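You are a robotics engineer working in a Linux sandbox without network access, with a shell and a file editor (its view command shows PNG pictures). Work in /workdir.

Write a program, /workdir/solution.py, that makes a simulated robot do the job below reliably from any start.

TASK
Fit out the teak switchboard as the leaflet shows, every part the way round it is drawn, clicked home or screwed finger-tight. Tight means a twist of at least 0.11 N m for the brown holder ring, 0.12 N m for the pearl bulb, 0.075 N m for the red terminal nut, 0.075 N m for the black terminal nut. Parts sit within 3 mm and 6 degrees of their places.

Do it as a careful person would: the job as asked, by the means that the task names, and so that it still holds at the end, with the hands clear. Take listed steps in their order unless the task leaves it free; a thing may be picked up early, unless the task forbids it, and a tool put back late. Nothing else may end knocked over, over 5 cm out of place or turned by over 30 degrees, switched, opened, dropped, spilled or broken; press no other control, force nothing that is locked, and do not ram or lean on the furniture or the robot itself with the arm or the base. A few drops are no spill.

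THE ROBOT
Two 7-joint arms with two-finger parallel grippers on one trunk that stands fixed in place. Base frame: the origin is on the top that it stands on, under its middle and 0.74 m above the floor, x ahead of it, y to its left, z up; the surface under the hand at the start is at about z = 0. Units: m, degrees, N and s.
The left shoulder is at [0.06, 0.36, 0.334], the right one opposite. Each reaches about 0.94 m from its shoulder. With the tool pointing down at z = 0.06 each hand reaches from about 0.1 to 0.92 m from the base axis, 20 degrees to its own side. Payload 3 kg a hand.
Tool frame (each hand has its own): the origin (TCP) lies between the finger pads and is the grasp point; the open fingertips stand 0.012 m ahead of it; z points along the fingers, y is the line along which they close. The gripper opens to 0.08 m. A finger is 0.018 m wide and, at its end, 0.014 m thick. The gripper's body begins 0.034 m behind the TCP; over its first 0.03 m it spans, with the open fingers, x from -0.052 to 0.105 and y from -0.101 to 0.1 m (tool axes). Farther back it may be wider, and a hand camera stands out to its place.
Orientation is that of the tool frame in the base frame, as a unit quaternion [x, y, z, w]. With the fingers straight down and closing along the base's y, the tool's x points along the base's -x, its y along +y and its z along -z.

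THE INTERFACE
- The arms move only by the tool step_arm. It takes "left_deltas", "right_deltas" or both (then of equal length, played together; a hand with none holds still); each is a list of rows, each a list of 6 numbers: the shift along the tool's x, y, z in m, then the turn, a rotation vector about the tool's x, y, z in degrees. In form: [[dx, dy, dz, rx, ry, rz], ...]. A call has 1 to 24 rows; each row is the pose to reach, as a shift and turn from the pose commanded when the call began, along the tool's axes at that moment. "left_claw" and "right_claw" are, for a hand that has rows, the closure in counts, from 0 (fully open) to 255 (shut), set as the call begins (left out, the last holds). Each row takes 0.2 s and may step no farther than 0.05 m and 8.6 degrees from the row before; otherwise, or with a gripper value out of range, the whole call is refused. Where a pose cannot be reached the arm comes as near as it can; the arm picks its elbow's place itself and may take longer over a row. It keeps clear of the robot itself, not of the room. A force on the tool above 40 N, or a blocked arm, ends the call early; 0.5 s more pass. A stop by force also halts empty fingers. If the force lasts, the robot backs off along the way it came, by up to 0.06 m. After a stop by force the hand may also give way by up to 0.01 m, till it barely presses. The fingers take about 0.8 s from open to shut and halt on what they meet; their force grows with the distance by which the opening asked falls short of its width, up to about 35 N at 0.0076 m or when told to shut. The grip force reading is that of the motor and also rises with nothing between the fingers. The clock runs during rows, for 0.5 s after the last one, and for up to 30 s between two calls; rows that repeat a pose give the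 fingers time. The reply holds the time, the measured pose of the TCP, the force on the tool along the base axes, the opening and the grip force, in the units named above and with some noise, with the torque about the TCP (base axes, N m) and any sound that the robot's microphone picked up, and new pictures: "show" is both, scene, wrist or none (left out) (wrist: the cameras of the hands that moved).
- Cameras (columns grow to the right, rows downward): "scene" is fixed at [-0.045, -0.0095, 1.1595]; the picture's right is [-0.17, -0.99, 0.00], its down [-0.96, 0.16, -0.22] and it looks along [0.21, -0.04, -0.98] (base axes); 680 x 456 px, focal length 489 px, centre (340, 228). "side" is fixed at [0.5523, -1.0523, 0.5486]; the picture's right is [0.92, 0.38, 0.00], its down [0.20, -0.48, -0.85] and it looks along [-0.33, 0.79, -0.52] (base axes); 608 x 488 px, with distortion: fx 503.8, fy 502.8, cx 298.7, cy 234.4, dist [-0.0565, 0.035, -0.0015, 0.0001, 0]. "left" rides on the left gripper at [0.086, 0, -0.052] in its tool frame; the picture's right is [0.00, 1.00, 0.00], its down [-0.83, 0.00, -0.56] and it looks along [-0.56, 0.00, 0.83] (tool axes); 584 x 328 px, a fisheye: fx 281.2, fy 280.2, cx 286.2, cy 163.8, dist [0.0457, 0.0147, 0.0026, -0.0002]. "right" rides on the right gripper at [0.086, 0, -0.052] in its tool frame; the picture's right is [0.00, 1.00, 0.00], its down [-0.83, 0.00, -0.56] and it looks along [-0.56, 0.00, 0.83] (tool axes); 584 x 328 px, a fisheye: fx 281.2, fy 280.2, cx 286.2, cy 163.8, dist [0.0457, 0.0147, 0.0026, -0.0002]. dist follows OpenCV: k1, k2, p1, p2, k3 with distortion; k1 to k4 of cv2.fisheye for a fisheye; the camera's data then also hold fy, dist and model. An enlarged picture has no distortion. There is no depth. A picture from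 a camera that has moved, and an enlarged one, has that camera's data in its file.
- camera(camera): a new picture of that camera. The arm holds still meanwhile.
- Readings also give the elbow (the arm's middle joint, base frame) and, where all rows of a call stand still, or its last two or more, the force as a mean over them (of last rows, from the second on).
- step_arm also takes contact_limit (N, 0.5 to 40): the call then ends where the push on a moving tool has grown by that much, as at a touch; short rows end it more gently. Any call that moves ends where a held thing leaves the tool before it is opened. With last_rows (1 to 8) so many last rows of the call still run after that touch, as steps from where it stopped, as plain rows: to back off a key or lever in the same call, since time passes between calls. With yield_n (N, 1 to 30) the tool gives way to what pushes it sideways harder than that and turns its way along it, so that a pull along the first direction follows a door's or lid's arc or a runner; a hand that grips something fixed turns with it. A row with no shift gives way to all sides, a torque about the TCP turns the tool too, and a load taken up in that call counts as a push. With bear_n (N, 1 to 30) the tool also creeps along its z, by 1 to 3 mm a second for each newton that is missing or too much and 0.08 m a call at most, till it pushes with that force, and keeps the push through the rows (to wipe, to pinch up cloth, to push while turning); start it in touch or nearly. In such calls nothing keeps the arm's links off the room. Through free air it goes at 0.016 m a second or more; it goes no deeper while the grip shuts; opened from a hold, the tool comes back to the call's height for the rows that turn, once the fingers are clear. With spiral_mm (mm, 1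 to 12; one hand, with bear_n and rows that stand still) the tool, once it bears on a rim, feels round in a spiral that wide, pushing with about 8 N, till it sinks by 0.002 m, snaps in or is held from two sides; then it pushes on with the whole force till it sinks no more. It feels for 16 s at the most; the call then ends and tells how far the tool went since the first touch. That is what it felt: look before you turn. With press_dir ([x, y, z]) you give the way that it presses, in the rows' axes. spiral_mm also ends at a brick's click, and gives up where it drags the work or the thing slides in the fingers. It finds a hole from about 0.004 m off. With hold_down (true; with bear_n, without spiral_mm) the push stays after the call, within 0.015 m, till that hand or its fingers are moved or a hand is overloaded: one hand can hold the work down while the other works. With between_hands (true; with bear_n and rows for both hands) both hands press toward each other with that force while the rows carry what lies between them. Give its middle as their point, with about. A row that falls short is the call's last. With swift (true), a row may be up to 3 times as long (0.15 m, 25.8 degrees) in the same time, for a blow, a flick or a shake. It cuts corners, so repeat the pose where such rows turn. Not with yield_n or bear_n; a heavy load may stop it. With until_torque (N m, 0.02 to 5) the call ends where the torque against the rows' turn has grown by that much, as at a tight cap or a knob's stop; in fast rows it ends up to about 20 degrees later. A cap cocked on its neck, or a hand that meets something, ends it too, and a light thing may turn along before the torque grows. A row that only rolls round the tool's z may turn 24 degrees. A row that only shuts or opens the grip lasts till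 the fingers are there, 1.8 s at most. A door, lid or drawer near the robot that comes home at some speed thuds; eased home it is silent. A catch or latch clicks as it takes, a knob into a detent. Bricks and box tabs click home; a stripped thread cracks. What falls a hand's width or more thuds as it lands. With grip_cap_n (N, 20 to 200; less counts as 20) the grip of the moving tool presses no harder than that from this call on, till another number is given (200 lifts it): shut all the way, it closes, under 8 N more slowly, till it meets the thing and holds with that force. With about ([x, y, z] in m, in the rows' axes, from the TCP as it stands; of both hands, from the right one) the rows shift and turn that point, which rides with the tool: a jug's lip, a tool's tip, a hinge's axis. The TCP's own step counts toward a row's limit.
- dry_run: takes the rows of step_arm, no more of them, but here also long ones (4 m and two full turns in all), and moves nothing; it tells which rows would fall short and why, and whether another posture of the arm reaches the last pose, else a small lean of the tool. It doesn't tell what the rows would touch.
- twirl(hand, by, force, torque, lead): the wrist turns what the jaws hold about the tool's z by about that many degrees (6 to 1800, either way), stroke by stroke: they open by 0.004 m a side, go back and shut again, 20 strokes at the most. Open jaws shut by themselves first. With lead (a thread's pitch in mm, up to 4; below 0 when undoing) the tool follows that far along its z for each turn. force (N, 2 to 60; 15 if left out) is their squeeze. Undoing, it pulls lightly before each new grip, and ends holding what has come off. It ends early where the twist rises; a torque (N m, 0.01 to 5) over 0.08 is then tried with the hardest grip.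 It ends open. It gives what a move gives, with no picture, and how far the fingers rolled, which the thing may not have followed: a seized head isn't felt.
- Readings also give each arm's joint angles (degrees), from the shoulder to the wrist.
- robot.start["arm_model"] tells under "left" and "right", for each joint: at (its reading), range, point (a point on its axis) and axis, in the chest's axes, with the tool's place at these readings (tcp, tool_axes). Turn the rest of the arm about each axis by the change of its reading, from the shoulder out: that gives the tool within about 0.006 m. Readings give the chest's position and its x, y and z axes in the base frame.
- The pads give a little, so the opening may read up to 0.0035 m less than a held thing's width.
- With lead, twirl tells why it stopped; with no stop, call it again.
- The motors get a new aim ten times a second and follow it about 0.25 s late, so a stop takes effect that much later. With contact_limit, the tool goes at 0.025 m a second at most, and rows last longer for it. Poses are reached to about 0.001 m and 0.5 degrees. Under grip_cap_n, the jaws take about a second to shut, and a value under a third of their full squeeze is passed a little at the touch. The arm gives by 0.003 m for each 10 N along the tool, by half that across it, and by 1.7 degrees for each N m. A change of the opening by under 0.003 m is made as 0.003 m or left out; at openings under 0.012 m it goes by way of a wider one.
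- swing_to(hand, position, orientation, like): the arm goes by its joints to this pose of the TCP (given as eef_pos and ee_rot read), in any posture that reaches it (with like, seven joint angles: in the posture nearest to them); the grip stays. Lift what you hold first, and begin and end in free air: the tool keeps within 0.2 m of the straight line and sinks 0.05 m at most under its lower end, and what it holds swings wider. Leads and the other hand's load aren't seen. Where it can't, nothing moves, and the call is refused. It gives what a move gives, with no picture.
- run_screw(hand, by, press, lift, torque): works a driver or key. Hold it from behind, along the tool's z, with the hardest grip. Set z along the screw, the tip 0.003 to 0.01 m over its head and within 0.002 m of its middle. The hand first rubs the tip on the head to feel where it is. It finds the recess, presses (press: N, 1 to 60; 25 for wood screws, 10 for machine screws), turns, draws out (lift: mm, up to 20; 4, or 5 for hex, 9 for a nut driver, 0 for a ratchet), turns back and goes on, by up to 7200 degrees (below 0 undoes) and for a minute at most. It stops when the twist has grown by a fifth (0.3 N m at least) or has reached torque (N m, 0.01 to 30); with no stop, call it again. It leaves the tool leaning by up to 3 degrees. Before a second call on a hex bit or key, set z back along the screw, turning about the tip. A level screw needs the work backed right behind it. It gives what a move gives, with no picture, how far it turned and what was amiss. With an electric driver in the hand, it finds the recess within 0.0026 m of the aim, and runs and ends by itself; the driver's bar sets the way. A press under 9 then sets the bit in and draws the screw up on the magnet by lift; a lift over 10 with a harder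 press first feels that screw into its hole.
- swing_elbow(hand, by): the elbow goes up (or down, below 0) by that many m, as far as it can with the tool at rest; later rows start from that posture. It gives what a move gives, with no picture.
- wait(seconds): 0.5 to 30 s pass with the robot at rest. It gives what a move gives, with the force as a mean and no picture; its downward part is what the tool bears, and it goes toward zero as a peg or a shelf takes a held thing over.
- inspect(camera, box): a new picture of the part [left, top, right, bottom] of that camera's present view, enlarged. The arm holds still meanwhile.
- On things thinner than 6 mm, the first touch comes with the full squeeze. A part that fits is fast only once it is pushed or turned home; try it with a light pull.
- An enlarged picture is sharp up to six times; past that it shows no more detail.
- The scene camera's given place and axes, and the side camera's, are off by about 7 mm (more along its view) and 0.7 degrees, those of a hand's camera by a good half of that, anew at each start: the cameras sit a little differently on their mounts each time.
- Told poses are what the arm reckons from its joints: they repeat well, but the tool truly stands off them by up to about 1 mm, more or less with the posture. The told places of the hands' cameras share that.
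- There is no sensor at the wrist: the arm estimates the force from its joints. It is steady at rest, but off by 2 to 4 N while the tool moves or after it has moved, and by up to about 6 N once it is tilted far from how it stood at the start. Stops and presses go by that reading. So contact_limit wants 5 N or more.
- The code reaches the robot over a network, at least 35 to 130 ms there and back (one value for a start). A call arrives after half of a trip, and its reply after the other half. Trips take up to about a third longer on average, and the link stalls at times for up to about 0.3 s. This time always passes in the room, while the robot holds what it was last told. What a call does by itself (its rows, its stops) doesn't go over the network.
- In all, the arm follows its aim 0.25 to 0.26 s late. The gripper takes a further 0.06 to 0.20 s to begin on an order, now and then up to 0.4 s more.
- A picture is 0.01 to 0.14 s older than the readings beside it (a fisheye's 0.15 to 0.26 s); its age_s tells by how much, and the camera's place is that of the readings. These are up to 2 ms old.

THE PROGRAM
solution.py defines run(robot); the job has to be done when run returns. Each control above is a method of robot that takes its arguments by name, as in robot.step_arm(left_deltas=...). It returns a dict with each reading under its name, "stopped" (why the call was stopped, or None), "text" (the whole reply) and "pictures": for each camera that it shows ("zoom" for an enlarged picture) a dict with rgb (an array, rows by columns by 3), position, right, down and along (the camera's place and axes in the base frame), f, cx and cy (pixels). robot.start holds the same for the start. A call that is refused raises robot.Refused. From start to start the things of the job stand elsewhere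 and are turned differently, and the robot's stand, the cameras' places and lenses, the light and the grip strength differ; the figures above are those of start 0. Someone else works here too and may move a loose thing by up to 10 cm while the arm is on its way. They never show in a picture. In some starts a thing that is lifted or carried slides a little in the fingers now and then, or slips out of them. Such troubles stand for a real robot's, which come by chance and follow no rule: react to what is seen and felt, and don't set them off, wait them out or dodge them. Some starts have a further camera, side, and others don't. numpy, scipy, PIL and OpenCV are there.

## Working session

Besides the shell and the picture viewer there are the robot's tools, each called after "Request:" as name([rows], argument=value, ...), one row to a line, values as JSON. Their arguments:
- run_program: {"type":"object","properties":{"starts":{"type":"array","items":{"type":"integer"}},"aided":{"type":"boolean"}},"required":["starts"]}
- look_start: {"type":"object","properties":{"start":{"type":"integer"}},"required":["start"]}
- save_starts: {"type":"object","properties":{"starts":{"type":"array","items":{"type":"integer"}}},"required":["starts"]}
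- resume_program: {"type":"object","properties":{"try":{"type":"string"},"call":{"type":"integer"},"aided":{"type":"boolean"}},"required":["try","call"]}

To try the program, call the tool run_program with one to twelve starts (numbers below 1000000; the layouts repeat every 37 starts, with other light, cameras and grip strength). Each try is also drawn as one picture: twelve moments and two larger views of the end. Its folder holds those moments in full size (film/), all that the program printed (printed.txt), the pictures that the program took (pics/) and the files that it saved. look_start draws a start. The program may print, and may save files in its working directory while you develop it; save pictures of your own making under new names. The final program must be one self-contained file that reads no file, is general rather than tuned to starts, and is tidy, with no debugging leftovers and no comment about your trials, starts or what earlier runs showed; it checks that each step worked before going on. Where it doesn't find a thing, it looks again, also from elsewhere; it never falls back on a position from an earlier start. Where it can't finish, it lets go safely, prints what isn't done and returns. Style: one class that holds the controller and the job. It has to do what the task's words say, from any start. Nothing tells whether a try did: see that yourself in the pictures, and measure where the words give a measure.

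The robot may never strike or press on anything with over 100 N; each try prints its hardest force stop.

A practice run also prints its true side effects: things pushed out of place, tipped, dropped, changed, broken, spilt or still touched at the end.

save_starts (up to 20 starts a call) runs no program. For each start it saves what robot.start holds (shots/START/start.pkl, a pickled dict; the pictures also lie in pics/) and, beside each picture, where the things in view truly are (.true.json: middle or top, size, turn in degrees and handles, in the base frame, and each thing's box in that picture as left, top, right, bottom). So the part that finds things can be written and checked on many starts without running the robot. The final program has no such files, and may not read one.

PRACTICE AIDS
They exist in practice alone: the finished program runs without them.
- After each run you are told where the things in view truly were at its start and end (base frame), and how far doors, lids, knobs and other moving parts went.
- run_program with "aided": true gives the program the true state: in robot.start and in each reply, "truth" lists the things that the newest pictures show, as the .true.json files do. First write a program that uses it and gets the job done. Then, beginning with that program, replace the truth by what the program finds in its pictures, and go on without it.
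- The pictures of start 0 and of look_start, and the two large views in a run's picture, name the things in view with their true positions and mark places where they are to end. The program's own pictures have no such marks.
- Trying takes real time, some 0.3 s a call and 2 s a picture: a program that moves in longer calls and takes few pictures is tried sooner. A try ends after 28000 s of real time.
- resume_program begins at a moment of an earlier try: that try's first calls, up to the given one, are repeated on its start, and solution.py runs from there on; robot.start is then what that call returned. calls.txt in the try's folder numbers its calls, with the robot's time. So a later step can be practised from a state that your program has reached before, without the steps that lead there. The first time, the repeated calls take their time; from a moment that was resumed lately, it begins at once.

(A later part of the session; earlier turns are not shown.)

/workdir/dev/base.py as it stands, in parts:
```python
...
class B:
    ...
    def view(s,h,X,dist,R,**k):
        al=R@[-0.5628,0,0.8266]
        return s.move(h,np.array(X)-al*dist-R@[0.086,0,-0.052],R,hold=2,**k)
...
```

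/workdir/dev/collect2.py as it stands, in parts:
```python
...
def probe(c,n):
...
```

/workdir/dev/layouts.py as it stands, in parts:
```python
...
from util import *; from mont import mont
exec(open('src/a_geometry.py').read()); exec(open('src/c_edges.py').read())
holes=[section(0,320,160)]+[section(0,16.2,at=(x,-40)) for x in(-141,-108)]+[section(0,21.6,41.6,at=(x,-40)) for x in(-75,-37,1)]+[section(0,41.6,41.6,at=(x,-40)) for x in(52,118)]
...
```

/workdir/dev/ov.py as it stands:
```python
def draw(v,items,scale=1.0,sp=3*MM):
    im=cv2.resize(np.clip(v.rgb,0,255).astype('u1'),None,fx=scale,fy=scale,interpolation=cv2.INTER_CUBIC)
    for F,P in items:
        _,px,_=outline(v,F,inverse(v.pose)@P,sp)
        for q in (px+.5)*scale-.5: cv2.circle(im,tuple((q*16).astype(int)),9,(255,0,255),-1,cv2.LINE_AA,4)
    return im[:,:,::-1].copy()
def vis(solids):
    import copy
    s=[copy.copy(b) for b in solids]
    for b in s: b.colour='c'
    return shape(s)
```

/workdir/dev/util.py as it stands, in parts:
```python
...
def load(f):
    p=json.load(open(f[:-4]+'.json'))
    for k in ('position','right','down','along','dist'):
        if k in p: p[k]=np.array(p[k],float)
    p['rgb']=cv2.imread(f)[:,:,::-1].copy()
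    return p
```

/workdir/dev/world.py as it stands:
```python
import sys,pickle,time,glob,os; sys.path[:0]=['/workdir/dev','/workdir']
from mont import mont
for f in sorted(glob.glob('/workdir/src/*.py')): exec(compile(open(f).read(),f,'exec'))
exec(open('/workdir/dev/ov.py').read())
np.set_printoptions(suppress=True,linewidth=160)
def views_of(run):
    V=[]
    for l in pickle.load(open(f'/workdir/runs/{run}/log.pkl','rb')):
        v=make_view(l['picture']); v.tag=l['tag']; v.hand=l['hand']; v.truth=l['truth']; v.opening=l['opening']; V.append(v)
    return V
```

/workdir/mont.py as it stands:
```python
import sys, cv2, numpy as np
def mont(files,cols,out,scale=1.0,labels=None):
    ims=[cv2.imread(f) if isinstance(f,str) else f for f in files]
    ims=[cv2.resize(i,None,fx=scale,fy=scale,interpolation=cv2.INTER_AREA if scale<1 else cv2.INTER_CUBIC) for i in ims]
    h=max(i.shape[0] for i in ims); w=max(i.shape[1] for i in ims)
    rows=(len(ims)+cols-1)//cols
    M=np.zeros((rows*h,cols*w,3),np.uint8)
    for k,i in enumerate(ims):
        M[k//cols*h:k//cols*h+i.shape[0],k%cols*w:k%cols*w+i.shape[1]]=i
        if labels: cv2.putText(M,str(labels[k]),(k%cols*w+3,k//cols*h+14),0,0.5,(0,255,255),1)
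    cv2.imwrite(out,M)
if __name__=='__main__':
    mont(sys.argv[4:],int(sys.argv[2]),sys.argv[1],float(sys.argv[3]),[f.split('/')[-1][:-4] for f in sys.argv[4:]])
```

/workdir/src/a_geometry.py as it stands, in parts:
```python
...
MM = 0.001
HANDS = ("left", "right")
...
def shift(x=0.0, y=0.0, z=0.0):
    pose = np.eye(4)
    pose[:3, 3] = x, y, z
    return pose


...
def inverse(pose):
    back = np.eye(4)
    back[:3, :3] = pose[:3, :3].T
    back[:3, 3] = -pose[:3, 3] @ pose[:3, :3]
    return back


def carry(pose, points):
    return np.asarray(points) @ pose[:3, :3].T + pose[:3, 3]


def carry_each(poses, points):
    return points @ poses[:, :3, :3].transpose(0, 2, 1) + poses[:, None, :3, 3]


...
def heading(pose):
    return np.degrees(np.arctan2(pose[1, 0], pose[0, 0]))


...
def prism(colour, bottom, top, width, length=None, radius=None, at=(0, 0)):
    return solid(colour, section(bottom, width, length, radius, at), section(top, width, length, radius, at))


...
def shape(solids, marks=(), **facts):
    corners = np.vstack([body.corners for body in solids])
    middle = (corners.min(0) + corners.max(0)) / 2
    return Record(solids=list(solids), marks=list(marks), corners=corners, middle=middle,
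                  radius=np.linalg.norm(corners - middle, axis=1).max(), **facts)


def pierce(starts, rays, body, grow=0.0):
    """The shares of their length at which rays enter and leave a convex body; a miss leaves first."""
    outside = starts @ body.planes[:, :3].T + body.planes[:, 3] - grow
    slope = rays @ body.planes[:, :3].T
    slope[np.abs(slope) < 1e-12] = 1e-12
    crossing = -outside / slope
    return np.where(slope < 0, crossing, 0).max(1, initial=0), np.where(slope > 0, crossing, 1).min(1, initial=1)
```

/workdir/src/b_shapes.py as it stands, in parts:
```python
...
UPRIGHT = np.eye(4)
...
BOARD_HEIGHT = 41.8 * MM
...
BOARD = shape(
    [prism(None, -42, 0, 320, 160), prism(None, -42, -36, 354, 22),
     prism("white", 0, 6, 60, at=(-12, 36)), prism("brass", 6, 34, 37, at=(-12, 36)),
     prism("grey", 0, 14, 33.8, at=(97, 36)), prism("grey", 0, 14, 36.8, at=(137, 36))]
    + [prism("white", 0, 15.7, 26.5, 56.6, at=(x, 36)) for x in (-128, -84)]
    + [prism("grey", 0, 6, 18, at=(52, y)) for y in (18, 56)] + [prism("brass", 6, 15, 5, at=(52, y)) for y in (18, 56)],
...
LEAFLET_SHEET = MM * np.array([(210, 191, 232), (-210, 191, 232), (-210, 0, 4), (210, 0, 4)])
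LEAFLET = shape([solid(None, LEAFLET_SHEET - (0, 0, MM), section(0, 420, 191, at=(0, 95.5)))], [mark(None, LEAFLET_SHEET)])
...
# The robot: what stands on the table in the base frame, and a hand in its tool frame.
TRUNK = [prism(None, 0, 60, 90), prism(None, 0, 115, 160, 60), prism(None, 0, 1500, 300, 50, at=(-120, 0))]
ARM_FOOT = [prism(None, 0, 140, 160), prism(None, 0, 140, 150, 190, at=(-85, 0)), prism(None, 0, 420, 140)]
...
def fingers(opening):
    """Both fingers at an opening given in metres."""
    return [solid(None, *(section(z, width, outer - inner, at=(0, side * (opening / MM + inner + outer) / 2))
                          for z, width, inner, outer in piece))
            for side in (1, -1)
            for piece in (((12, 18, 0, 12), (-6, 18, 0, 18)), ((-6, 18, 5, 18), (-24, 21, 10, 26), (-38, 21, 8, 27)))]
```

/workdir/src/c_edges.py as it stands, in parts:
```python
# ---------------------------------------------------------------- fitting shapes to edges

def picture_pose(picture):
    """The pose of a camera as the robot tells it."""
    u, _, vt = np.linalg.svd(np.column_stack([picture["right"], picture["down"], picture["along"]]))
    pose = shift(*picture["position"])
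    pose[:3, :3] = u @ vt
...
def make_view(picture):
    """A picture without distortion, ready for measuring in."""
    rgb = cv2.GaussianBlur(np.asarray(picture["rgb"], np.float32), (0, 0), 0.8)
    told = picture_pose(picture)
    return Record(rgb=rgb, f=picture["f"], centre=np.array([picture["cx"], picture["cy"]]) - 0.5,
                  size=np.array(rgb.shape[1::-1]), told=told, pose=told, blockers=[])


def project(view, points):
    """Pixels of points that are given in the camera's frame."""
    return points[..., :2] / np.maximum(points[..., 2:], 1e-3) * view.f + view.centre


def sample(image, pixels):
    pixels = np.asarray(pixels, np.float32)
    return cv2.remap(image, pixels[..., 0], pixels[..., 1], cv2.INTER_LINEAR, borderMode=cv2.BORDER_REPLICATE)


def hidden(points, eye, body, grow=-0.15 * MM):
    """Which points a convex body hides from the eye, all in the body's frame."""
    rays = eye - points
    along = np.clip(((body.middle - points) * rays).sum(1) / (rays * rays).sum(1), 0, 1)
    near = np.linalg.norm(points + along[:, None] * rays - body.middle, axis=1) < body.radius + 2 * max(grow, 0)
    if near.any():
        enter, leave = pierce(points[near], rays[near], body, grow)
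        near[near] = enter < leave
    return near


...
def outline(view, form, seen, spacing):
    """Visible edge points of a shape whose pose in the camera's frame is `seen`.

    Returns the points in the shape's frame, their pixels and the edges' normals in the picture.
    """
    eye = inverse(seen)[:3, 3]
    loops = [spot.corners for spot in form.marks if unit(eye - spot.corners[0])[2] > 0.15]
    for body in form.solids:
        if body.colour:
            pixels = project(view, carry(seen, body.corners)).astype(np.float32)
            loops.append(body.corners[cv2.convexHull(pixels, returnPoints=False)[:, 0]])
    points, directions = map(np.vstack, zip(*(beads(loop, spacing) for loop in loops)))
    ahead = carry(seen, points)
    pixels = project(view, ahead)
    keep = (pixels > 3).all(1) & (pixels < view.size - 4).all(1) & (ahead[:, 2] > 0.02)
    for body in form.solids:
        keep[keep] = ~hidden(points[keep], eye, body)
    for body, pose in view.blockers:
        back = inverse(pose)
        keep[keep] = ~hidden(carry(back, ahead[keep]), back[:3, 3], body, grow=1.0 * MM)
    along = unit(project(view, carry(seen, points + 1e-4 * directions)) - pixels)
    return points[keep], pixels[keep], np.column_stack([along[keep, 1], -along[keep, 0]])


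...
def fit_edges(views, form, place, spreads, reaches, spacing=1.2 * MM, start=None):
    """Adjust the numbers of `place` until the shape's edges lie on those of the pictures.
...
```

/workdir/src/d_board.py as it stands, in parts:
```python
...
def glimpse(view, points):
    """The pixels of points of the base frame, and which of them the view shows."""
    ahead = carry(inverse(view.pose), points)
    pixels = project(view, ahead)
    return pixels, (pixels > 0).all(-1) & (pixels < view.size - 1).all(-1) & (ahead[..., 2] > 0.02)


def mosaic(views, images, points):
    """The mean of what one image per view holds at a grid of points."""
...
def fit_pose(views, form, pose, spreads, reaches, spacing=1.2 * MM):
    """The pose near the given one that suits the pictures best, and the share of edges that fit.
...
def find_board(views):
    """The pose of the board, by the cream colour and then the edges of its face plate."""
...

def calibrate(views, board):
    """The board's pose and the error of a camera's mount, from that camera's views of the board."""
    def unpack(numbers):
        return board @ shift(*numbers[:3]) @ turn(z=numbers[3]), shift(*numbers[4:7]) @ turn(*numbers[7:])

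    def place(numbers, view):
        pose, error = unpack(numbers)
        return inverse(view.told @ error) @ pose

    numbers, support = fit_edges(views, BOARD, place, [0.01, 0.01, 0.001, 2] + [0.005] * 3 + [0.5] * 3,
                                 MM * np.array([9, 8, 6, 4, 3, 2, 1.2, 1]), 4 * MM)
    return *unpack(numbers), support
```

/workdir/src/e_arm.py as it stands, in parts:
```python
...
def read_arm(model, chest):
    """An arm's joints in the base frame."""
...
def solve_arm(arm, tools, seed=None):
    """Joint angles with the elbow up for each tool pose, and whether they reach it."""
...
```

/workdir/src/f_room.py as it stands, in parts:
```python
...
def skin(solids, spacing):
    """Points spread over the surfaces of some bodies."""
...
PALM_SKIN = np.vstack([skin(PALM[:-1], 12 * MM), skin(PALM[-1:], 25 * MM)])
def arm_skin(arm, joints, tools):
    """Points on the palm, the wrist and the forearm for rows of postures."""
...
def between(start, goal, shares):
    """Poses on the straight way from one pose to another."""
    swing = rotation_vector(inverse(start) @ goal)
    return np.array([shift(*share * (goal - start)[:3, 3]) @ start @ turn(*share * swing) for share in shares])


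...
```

```bash
cd /workdir
cat > dev/t_probe.py <<'E'
exec(open('/workdir/dev/world.py').read())
import re
def dist(points,solids,pose):
    p=carry(inverse(pose),points); return np.array([(p@b.planes[:,:3].T+b.planes[:,3]).max(1).min() for b in solids])
D={}
for n in (100,101,102,103):
    st=pickle.load(open(f'shots/{n%37}/start.pkl','rb')); arms={h:read_arm(st['arm_model'][h],np.array(st['chest position'])) for h in HANDS}
    print(n,arms['left'].shoulder,arms['right'].shoulder)
    for P,t in pickle.load(open(f'runs/012_start{n}/log.pkl','rb')):
        m=re.search(r'short: row 2 \(row 2: (.*?); short by ([\d.]+) m and ([\d.]+)',t)
        if not m: continue
        T=between(P[1],P[0],[float(m[2])/.29])[0]; D.setdefault(min(n,102),[]).append((T,m[1],.04+float(m[2]),float(m[3])))
pickle.dump(D,open('dev/probe.pkl','wb'))
for n,L in D.items():
    print(n)
    for T,why,r,a in L[:26]:
        q,ok=solve_arm(arms['left'],T); S=arm_skin(arms['left'],q,T[None])[0]
        solids,pose={100:(ARM_FOOT,shift(.06,-.36)),101:(ARM_FOOT,shift(.06,.36)),102:(TRUNK,UPRIGHT)}[n]
        print(why[-12:],round(r,3),T[:3,3].round(2),q[0].round()[[1,3,5,6]],'palm',(dist(S[:len(PALM_SKIN)],solids,pose)*1e3).round(),'arm',(dist(S[len(PALM_SKIN):],solids,pose)*1e3).round())
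E
python dev/t_probe.py
```

```text
100 [0.06   0.36   0.3341] [ 0.06   -0.36    0.3341]
101 [0.06  0.36  0.334] [ 0.06  -0.36   0.334]
102 [0.0601 0.3601 0.3341] [ 0.0601 -0.3599  0.3341]
103 [0.0602 0.36   0.3339] [ 0.0602 -0.36    0.3339]
100
he other arm 0.19 [ 0.16 -0.2   0.11] [ 28. 114.  53.  46.] palm [32. 58. 42.] arm [147. 144.  84.]
he other arm 0.197 [ 0.19 -0.21  0.14] [ 22. 120.  38.  19.] palm [33. 46. 23.] arm [148. 146. 101.]
he other arm 0.179 [ 0.08 -0.18  0.1 ] [ 21. 129.  30.   8.] palm [43. 27. 53.] arm [144. 128. 137.]
he other arm 0.227 [ 0.17 -0.16  0.03] [ 38. 110.  56.  -7.] palm [40. 27. 21.] arm [70. 69. 64.]
robot's body 0.202 [ 0.23 -0.26  0.03] [ 42. 104.  34.  78.] palm [30. 81. 40.] arm [67. 69. 67.]
robot's body 0.203 [ 0.17 -0.19  0.04] [ 32. 124.  25.  27.] palm [20. 30. 30.] arm [109. 105. 119.]
robot's body 0.197 [ 0.26 -0.35  0.11] [ 46.  85.  45. -40.] palm [ 25. 107.  34.] arm [108. 126.  24.]
he other arm 0.182 [ 0.1  -0.18  0.08] [ 24. 128.  28.  16.] palm [43. 24. 52.] arm [140. 123. 133.]
he other arm 0.221 [ 0.28 -0.33  0.06] [51. 83. 46.  3.] palm [ 36. 125.  46.] arm [ 81. 102.  39.]
robot's body 0.209 [ 0.25 -0.27  0.1 ] [50. 74. 80. 15.] palm [ 33. 119.  43.] arm [130. 148.  49.]
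he other arm 0.176 [ 0.09 -0.19  0.07] [ 25. 127.  27.  -9.] palm [43. 27. 53.] arm [140. 122. 132.]
robot's body 0.209 [ 0.21 -0.21  0.04] [ 34. 118.  28.  33.] palm [26. 67. 36.] arm [109.  83. 103.]
he other arm 0.197 [ 0.2  -0.22  0.12] [ 25. 118.  37.  20.] palm [18. 52. 22.] arm [142. 130.  94.]
robot's body 0.153 [ 0.21 -0.32  0.06] [ 47. 107.   4. -86.] palm [25. 67. 35.] arm [75. 75. 46.]
he other arm 0.185 [ 0.24 -0.31  0.11] [ 41.  92.  47. -43.] palm [32. 88. 35.] arm [114. 114.  24.]
he other arm 0.214 [ 0.17 -0.18  0.09] [42. 94. 85. 24.] palm [32. 73. 42.] arm [122. 130.  72.]
robot's body 0.19 [ 0.22 -0.26  0.06] [ 39. 106.  35.  48.] palm [16. 74. 25.] arm [82. 82. 65.]
robot's body 0.206 [ 0.23 -0.25  0.07] [ 37. 108.  36.  27.] palm [21. 92. 31.] arm [92. 92. 76.]
he other arm 0.209 [ 0.24 -0.26  0.13] [ 30. 107.  42.  78.] palm [40. 86. 47.] arm [136. 136.  72.]
robot's body 0.15 [ 0.13 -0.23  0.07] [ 30. 123.  19. -38.] palm [24. 38. 34.] arm [107.  93. 100.]
he other arm 0.193 [ 0.22 -0.25  0.13] [ 29. 109.  41.  15.] palm [21. 70. 19.] arm [134. 134.  73.]
he other arm 0.17 [ 0.05 -0.19  0.13] [ 19. 127.  34.   9.] palm [36. 31. 46.] arm [151. 151. 128.]
he other arm 0.208 [ 0.24 -0.26  0.09] [ 36. 106.  39.  80.] palm [32. 88. 42.] arm [112. 109.  69.]
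robot's body 0.2 [ 0.18 -0.2   0.03] [ 34. 121.  25.  66.] palm [20. 70. 30.] arm [101.  97. 111.]
robot's body 0.325 [ 0.09 -0.04  0.14] [ -3. 157.  26. -12.] palm [192. 173. 202.] arm [268. 251. 278.]
robot's body 0.202 [ 0.2  -0.21  0.03] [ 36. 118.  27.  55.] palm [20. 71. 30.] arm [ 98.  84. 102.]
101
he shoulder) 0.119 [0.12 0.47 0.06] [  2. 174.  50.   1.] palm [21. 25. 12.] arm [86. 86. 38.]
robot's body 0.14 [0.18 0.29 0.13] [-28. 174.  63.  11.] palm [44. 84. 20.] arm [170. 188.  26.]
robot's body 0.12 [0.11 0.47 0.05] [ 10. 170.  50.   0.] palm [10. 25. 19.] arm [89. 73. 49.]
robot's body 0.135 [0.19 0.35 0.02] [ 14. 170.  42.  -1.] palm [ 18. 106.  28.] arm [ 72. 128.  57.]
he shoulder) 0.125 [0.18 0.33 0.06] [ -7. 174.  42.   2.] palm [15. 78.  1.] arm [116. 160.  17.]
robot's body 0.162 [0.22 0.36 0.06] [ -6. 174.  38.  -7.] palm [ 30. 114.  40.] arm [112. 143.  17.]
robot's body 0.111 [0.13 0.44 0.12] [-23. 174.  64.   3.] palm [37. 30. -4.] arm [158. 158.  19.]
robot's body 0.123 [0.11 0.47 0.12] [-16. 174.  65.  -5.] palm [46. 49. 15.] arm [133. 135.  29.]
robot's body 0.113 [0.11 0.46 0.11] [-21. 174.  62.  -3.] palm [41. 40. -2.] arm [151. 153.  23.]
robot's body 0.125 [0.18 0.37 0.13] [-27. 174.  65.   6.] palm [45. 84.  5.] arm [172. 189.  25.]
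he shoulder) 0.17 [0.23 0.34 0.03] [  6. 174.  30.  -0.] palm [ 30. 118.  40.] arm [ 77. 141.  29.]
robot's body 0.129 [0.13 0.25 0.03] [ 16. 167.  49.   0.] palm [20. 37. 30.] arm [89. 85. 73.]
robot's body 0.119 [0.14 0.28 0.09] [ 10. 163.  70.   1.] palm [48. 69. 45.] arm [125. 122.  71.]
robot's body 0.147 [0.21 0.35 0.11] [ -8. 172.  65.  -7.] palm [45. 95. 45.] arm [127. 132.  25.]
robot's body 0.152 [0.12 0.5  0.03] [  6. 174.  24.  -5.] palm [14. 22. 24.] arm [74. 70. 32.]
robot's body 0.15 [0.2  0.42 0.02] [  6. 174.  22.   7.] palm [14. 78. 24.] arm [ 72. 114.  31.]
he shoulder) 0.116 [0.12 0.46 0.11] [-11. 174.  66.   2.] palm [48. 33. 15.] arm [132. 116.  25.]
robot's body 0.114 [0.16 0.3  0.08] [ 10. 164.  68.  -0.] palm [43. 81. 40.] arm [121. 143.  71.]
robot's body 0.122 [0.18 0.35 0.11] [  3. 165.  73.  -1.] palm [ 62. 120.  44.] arm [136. 184.  54.]
robot's body 0.126 [0.14 0.46 0.14] [ -6. 167.  78.  -4.] palm [56. 80. 40.] arm [135. 146.  34.]
he shoulder) 0.173 [0.23 0.35 0.08] [-15. 174.  39.   1.] palm [ 24. 112.  32.] arm [133. 179.  30.]
robot's body 0.135 [0.14 0.47 0.09] [  0. 169.  63.  -4.] palm [48. 65. 39.] arm [107. 137.  42.]
he shoulder) 0.139 [0.14 0.25 0.07] [ -1. 174.  48.   2.] palm [23. 48. 24.] arm [ 96. 104.  24.]
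robot's body 0.119 [0.12 0.26 0.09] [-18. 174.  54.  -3.] palm [44. 29. -2.] arm [141. 141.  26.]
robot's body 0.149 [0.16 0.25 0.04] [ 10. 169.  48.   1.] palm [36. 78. 46.] arm [ 83. 140.  53.]
robot's body 0.168 [0.22 0.4  0.11] [-24. 174.  51.  -4.] palm [ 57. 107.  30.] arm [162. 181.  17.]
102
robot's body 0.294 [ 0.2  -0.22  0.09] [ 29. 118.  34.  56.] palm [155. 113. 144.] arm [177. 122.  55.]
robot's body 0.128 [0.13 0.02 0.04] [ 14. 164.   3. -21.] palm [  9. -19.  -6.] arm [122.  68.  20.]
robot's body 0.119 [0.12 0.01 0.14] [ -9. 164.  27. 110.] palm [108.  53. -22.] arm [218. 163.  15.]
robot's body 0.073 [ 0.06 -0.04  0.12] [  1. 157.  22.   2.] palm [ 92.  37. -19.] arm [205. 150. -17.]
robot's body 0.094 [0.08 0.04 0.04] [ 21. 174. -33. -16.] palm [ 22. -14.  22.] arm [114. 102. 100.]
robot's body 0.103 [ 0.1  -0.03  0.09] [  7. 157.  17.  84.] palm [61.  7. -9.] arm [174. 119. -20.]
robot's body 0.114 [0.11 0.04 0.05] [  7. 169.   4.  40.] palm [ 28. -27. -12.] arm [141.  93.  38.]
robot's body 0.069 [ 0.07 -0.01  0.12] [ 14. 135.  68.   6.] palm [64. 21.  6.] arm [213. 158.  -3.]
robot's body 0.122 [0.09 0.08 0.03] [ 12. 160.  29.  -2.] palm [  0. -12. -24.] arm [133.  78.   2.]
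robot's body 0.075 [ 0.07 -0.04  0.1 ] [  4. 157.  19.   5.] palm [ 75.  20. -15.] arm [188. 133. -17.]
robot's body 0.143 [0.14 0.04 0.13] [-12. 167.   2. 119.] palm [ 73.  37. -10.] arm [194. 151.  77.]
robot's body 0.17 [0.11 0.13 0.03] [  9. 174.  -9.  77.] palm [50.  6. 53.] arm [124.  87.  74.]
robot's body 0.119 [ 0.11 -0.04  0.08] [ 13. 164. -15.  -0.] palm [ 49.  -6. -17.] arm [126.  83.  40.]
robot's body 0.103 [ 0.1  -0.01  0.04] [ 16. 150.  28.   9.] palm [ 14. -12.   7.] arm [139.  84. -18.]
robot's body 0.076 [ 0.08 -0.01  0.06] [ 10. 161.  10.  48.] palm [ 34. -19.  -4.] arm [147.  92.  -8.]
robot's body 0.106 [ 0.11 -0.01  0.1 ] [  1. 162.  15. -29.] palm [ 74.  19. -23.] arm [183. 128.   3.]
robot's body 0.078 [ 0.06 -0.05  0.1 ] [ 12. 142.  44.  27.] palm [ 64.  13. -23.] arm [188. 133. -17.]
robot's body 0.128 [ 0.11 -0.07  0.05] [ 26. 129.  54. -16.] palm [10. -5.  0.] arm [140.  85. -11.]
robot's body 0.06 [ 0.06 -0.02  0.08] [ 19. 135.  61.  13.] palm [ 39.  -2. -14.] arm [167. 112.   6.]
robot's body 0.11 [0.11 0.03 0.08] [  1. 172.   0.  -8.] palm [ 55.   1. -19.] arm [157. 103.  44.]
robot's body 0.106 [ 0.06 -0.08  0.03] [ 23. 146.  12. -20.] palm [ 3. -3. -0.] arm [113.  58. -22.]
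robot's body 0.109 [ 0.1  -0.05  0.12] [  3. 154.  23.  77.] palm [92. 37. -2.] arm [205. 150. -21.]
robot's body 0.116 [ 0.12 -0.01  0.08] [  5. 161.  14.  66.] palm [ 59.   8. -17.] arm [169. 114.   2.]
robot's body 0.294 [ 0.19 -0.22  0.03] [ 39. 109.  40.  46.] palm [170. 123. 157.] arm [157.  95.  77.]
he shoulder) 0.294 [0.24 0.17 0.11] [-22. 174.  19. -36.] palm [151. 101. 114.] arm [237. 182.  98.]
robot's body 0.07 [0.07 0.01 0.13] [ -0. 174. -24.   3.] palm [89. 34. -4.] arm [155. 118.  79.]
```

```bash
cd /workdir && cat > dev/t_probe2.py <<'E'
exec(open('/workdir/dev/world.py').read())
D=pickle.load(open('dev/probe.pkl','rb'))
st=pickle.load(open(f'shots/0/start.pkl','rb')); arm=read_arm(st['arm_model']['left'],np.array(st['chest position']))
ims=[]
for n,c in((100,(.06,-.36)),(101,(.06,.36)),(102,(0,0))):
    T=np.array([t[0] for t in D[n] if t[3]<1.5 and 'shoulder' not in t[1]]); q,ok=solve_arm(arm,T); T=T[ok]; q=q[ok]
    S=arm_skin(arm,q,T); F=carry_each(T,skin(fingers(.08),.006))
    P=np.concatenate([S[:,:len(PALM_SKIN)],F],1).reshape(-1,3); A=S[:,len(PALM_SKIN):].reshape(-1,3)
    for lo,hi in((0,.06),(.06,.12),(.12,.18),(.18,.26),(.26,.5)):
        im=np.zeros((300,300,3),'u1')
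        for g in range(0,300,25): im[g,:]=50; im[:,g]=50
        for X,col in((A,(255,120,0)),(P,(0,255,255))):
            X=X[(X[:,2]>lo)&(X[:,2]<=hi)]; u=(150-(X[:,:2]-c)*500).astype(int); u=u[((u>=0)&(u<300)).all(1)]; im[u[:,0],u[:,1]]=col
        cv2.circle(im,(150,150),2,(0,0,255),-1); ims.append(im)
mont(ims,5,'v/a.png')
E
python dev/t_probe2.py; python - <<'E'
exec(open('/workdir/dev/world.py').read())
V=[v for v in views_of('012_start5') if v.tag=='survey']
mont([draw(v,[]) for v in V],4,'v/m1.png',.8)
E
```

```text
(no output)
```

View /workdir/v/a.png

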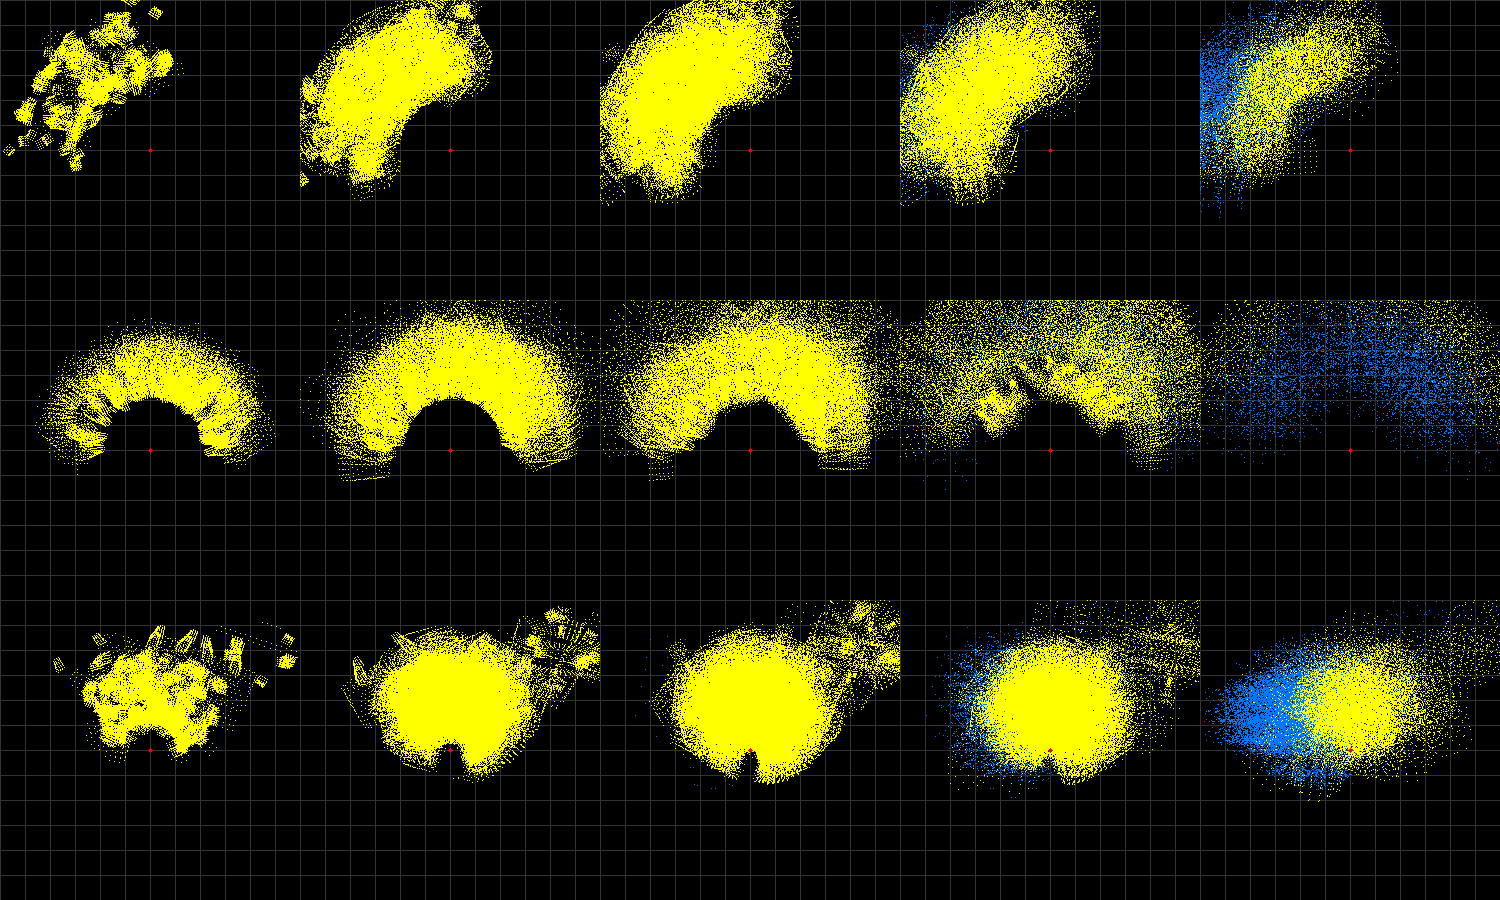

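View /workdir/v/m1.png

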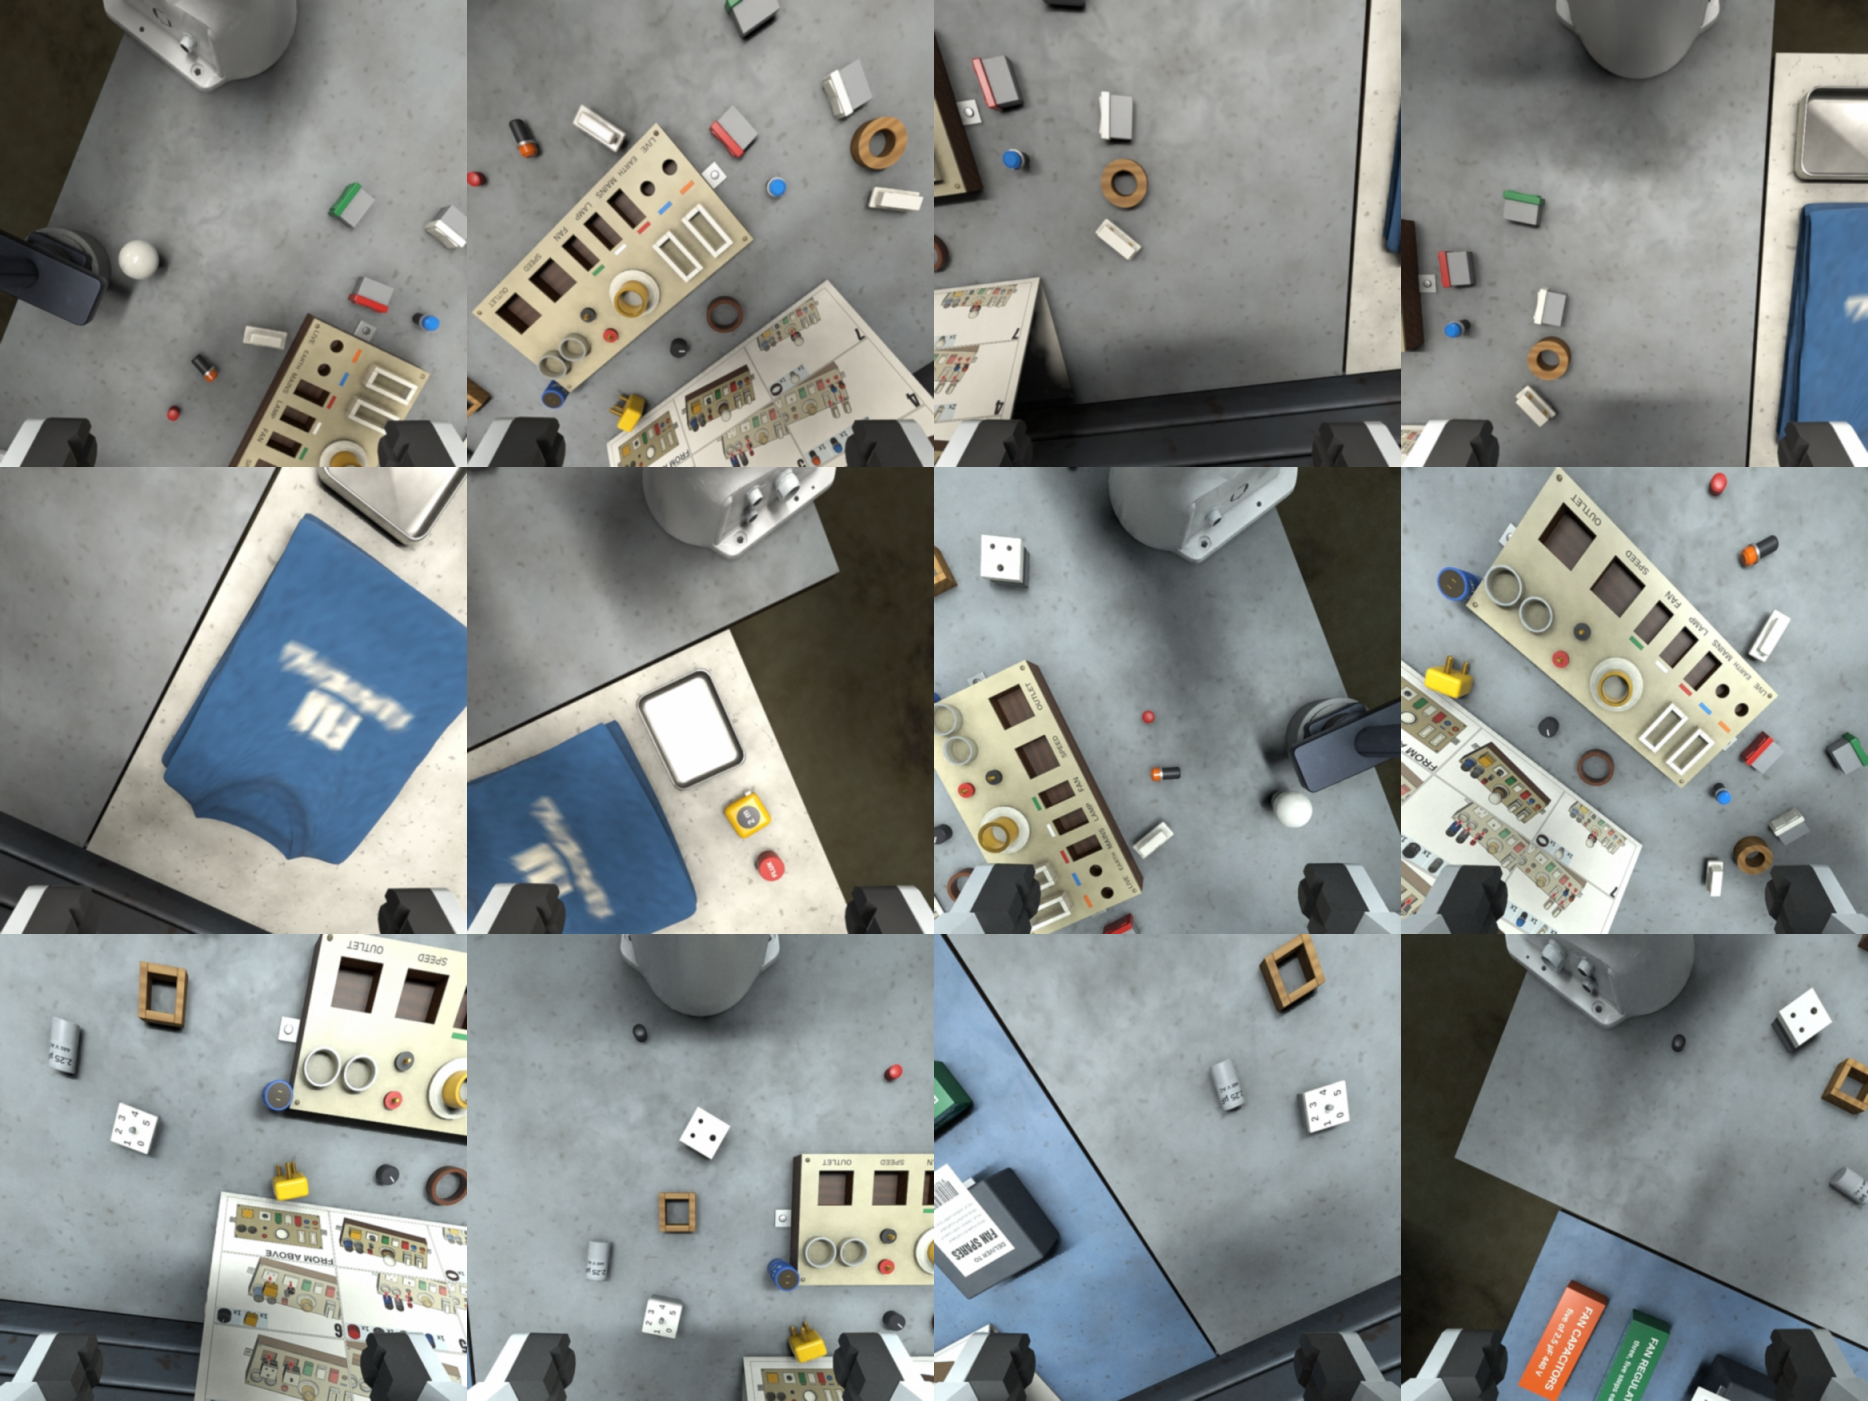

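```bash
cd /workdir && python - <<'E'
s=open('src/c_edges.py').read()
s=s.replace('''size=np.array(rgb.shape[1::-1]), told=told, pose=told, blockers=[])''','''size=np.array(rgb.shape[1::-1]), told=told, pose=told, depth=None)''')
s=s.replace('''def sample(image, pixels):''','''def rays_of(view, pixels):
    """The rays through some pixels, in the camera's frame and of unit depth."""
    return np.concatenate([(pixels - view.centre) / view.f, np.ones_like(pixels[..., :1])], -1)


def sample(image, pixels):''')
s=s.replace('''def hidden(points, eye, body, grow=-0.15 * MM):''','''def depth_of(view, scenery):
    """A coarse picture of the depth at which the nearest of some placed bodies lies."""
    depth = np.full(view.size[::-1] // COARSE + 1, FAR, np.float32)
    rays = FAR * rays_of(view, COARSE * (np.indices(depth.shape)[::-1].transpose(1, 2, 0) + 0.5))
    for solids, pose in scenery:
        seen = inverse(view.pose) @ pose
        for body in solids:
            cells = np.clip(project(view, carry(seen, body.corners)) / COARSE, 0, depth.shape[::-1]).astype(int)
            window = np.s_[cells[:, 1].min():cells[:, 1].max() + 1, cells[:, 0].min():cells[:, 0].max() + 1]
            enter, leave = pierce(inverse(seen)[:3, 3], rays[window] @ seen[:3, :3], body)
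            depth[window] = np.minimum(depth[window], FAR * np.where(enter < leave, enter, 1))
    return cv2.erode(depth, np.ones((3, 3)))


def in_sight(view, ahead):
    """Which points of the camera's frame lie in the picture and before the known scenery."""
    pixels = project(view, ahead)
    shown = (pixels > 3).all(1) & (pixels < view.size - 4).all(1) & (ahead[:, 2] > 0.02)
    if view.depth is not None:
        columns, rows = (pixels[shown] / COARSE).astype(int).T
        shown[shown] = ahead[shown, 2] < 1.02 * view.depth[rows, columns]
    return shown


def hidden(points, eye, body):''')
s=s.replace(" < body.radius + 2 * max(grow, 0)"," < body.radius").replace("pierce(points[near], rays[near], body, grow)","pierce(points[near], rays[near], body, -0.15 * MM)")
s=s.replace('''    keep = (pixels > 3).all(1) & (pixels < view.size - 4).all(1) & (ahead[:, 2] > 0.02)
    for body in form.solids:
        keep[keep] = ~hidden(points[keep], eye, body)
    for body, pose in view.blockers:
        back = inverse(pose)
        keep[keep] = ~hidden(carry(back, ahead[keep]), back[:3, 3], body, grow=1.0 * MM)
''','''    keep = in_sight(view, ahead)
    for body in form.solids:
        keep[keep] = ~hidden(points[keep], eye, body)
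''')
s=s.replace('''# ---------------------------------------------------------------- fitting shapes to edges
''','''# ---------------------------------------------------------------- fitting shapes to edges

COARSE = 4                              # pixels to a cell of a depth picture
FAR = 2.0                               # the depth of what is not there

''')
open('src/c_edges.py','w').write(s)
s=open('src/a_geometry.py').read()
s=s.replace("np.where(slope < 0, crossing, 0).max(1, initial=0), np.where(slope > 0, crossing, 1).min(1, initial=1)","np.where(slope < 0, crossing, 0).max(-1, initial=0), np.where(slope > 0, crossing, 1).min(-1, initial=1)")
open('src/a_geometry.py','w').write(s)
s=open('src/b_shapes.py').read()
s=s.replace("TRUNK = [prism(None, 0, 60, 90), prism(None, 0, 115, 160, 60), prism(None, 0, 1500, 300, 50, at=(-120, 0))]","TRUNK = [prism(None, 0, 40, 90), prism(None, 0, 115, 120, 50, at=(-25, 0)), prism(None, 0, 1500, 300, 40, at=(-145, 0))]")
open('src/b_shapes.py','w').write(s)
s=open('src/d_board.py').read()
s=s.replace('''def calibrate(views, board):''','''def find_leaflet(views, board):
    """The pose of the leaflet, a bright sheet that slopes up behind the board."""
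    behind = board @ shift(0, 0.19, -BOARD_HEIGHT)
    sideways = np.arange(-0.55, 0.55, 0.005)
    grid = np.array([[(x, *share * LEAFLET_SHEET[0, 1:]) for x in sideways] for share in np.linspace(0.05, 0.35, 12)])
    bright = mosaic(views, [view.rgb.mean(2) for view in views], carry(behind, grid)).mean(0)
    stencil = np.r_[np.full(12, -3.5), np.ones(84), np.full(12, -3.5)]
    guess = behind @ shift(sideways[54 + np.convolve(bright, stencil, "valid").argmax()])
    return max((fit_pose(views, LEAFLET, guess @ shift(y=back), (15, 15, 0, 0, 0, 2), (15, 12, 8, 5), 6 * MM)
                for back in (-0.02, 0, 0.02)), key=lambda fit: fit[1])


def calibrate(views, board):''')
s=s.replace('''    numbers, support = fit_edges(views, BOARD, place, [0.01, 0.01, 0.001, 2] + [0.005] * 3 + [0.5] * 3,
                                 MM * np.array([9, 8, 6, 4, 3, 2, 1.2, 1]), 4 * MM)
''','''    spreads = [0.01, 0.01, 0.001, 2] + [0.005] * 3 + [0.5] * 3
    numbers, support = max((fit_edges(views, BOARD, place, spreads, MM * np.array([first] * 4 + [6, 5, 4, 3, 2, 1.2, 1]), 4 * MM)
                            for first in (13, 8)), key=lambda fit: fit[1])
''')
open('src/d_board.py','w').write(s)
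E
cat > dev/mkdata.py <<'E'
exec(open('/workdir/dev/world.py').read())
out={}
for run in [f'011_start{s}' for s in (32,3,23,13,10,22,0,1)]+[f'012_start{s}' for s in (5,7,8,9,11,12)]:
    V=views_of(run); t=time.time()
    B,sp=find_board([v for v in V if v.tag=='survey']); print(run,B[:3,3].round(4),heading(B).round(1),round(sp,2),end=' ')
    E={};bs=[]
    for h in HANDS:
        W=[v for v in V if v.hand==h and v.tag in('survey','board','x','dropped') and glimpse(v,B[:3,3])[1]]
        b,E[h],sp=calibrate(W,B); bs.append(b); print(h[0],len(W),(b[:3,3]*1e3).round(1),round(sp,2),end=' ')
    for v in V: v.pose=v.told@E[v.hand]
    B=between(*bs,[.5])[0]
    L,sp=find_leaflet([v for v in V if v.tag=='survey'],B); d=inverse(B)@L; print('leaf',d[:2,3].round(3),heading(d).round(1),round(sp,2),round(time.time()-t,1))
    out[run]=(B,E,L)
pickle.dump(out,open('/workdir/dev/cal.pkl','wb'))
E
python dev/mkdata.py
```

```text
011_start32 [ 0.3793 -0.0786  0.0418] -90.3 0.72 l 6 [379.4 -79.6  41.9] 0.81 r 7 [379.9 -80.2  43. ] 0.85 leaf [-0.033  0.182] 1.8 0.82 3.6
011_start3 [0.3823 0.1669 0.0418] -90.2 0.62 l 8 [380.9 168.9  41.9] 0.9 r 5 [380.7 170.   42.8] 0.77 leaf [-0.01   0.165] 2.2 0.48 3.7
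011_start23 [ 0.2744 -0.0793  0.0418] -89.5 0.72 l 6 [280.8 -79.8  41.9] 0.9 r 6 [279.4 -80.   43.5] 0.88 leaf [-0.002  0.193] 0.1 0.72 3.5
011_start13 [ 0.3322 -0.1754  0.0418] -89.6 0.65 l 5 [ 329.5 -180.3   42.5] 0.9 r 8 [ 329.4 -181.2   42.6] 0.9 leaf [0.108 0.186] -1.0 0.76 3.6
011_start10 [ 0.3325 -0.1295  0.0418] -90.0 0.69 l 5 [ 330.6 -130.    42.1] 0.9 r 8 [ 329.6 -130.2   43. ] 0.88 leaf [-0.     0.193] -0.0 0.77 3.7
011_start22 [0.3765 0.1693 0.0418] -90.9 0.51 l 4 [381.1 169.9  43.2] 0.86 r 5 [379.7 169.8  42.7] 0.77 leaf [-0.016  0.195] -0.1 0.76 2.9
011_start0 [ 0.3793 -0.1271  0.0418] -89.7 0.73 l 5 [ 381.3 -129.6   41.9] 0.92 r 8 [ 380.3 -128.6   42.8] 0.88 leaf [-0.066  0.171] -3.7 0.83 3.6
011_start1 [0.3756 0.0181 0.0418] -90.1 0.61 l 6 [379.7  20.   40.2] 0.85 r 6 [380.5  19.3  41.4] 0.82 leaf [0.002 0.193] -0.0 0.67 3.5
012_start5 [ 0.3797 -0.0818  0.0418] -90.2 0.81 l 15 [379.2 -80.   41.7] 0.69 r 8 [379.5 -80.8  42.7] 0.69 leaf [0.012 0.195] -0.2 0.82 4.8
012_start7 [ 0.3839 -0.032   0.0418] -90.0 0.87 l 6 [379.7 -31.   41.6] 0.77 r 7 [380.  -30.8  41.9] 0.65 leaf [-0.018  0.186] -1.6 0.76 3.2
012_start8 [ 0.3794 -0.0286  0.0418] -90.2 0.8 l 4 [379.3 -29.4  41.5] 0.88 r 10 [382.  -29.8  41.9] 0.49 leaf [-0.001  0.193] 0.7 0.62 3.3
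012_start9 [0.3773 0.0725 0.0418] -89.8 0.74 l 12 [380.   70.7  42.8] 0.72 r 2 [377.8  67.2  41.9] 0.87 leaf [0.038 0.182] -2.6 0.78 3.1
012_start11 [ 0.371  -0.0246  0.0418] -90.0 0.56 l 6 [390.6 -24.1  41.6] 0.48 r 8 [379.5 -30.2  43.2] 0.84 leaf [-0.     0.199] 1.0 0.64 3.3
012_start12 [ 0.3812 -0.0306  0.0418] -90.0 0.68 l 7 [380.8 -29.6  42.3] 0.8 r 6 [380.6 -31.1  42.7] 0.85 leaf [0.071 0.173] 2.6 0.81 3.0
```

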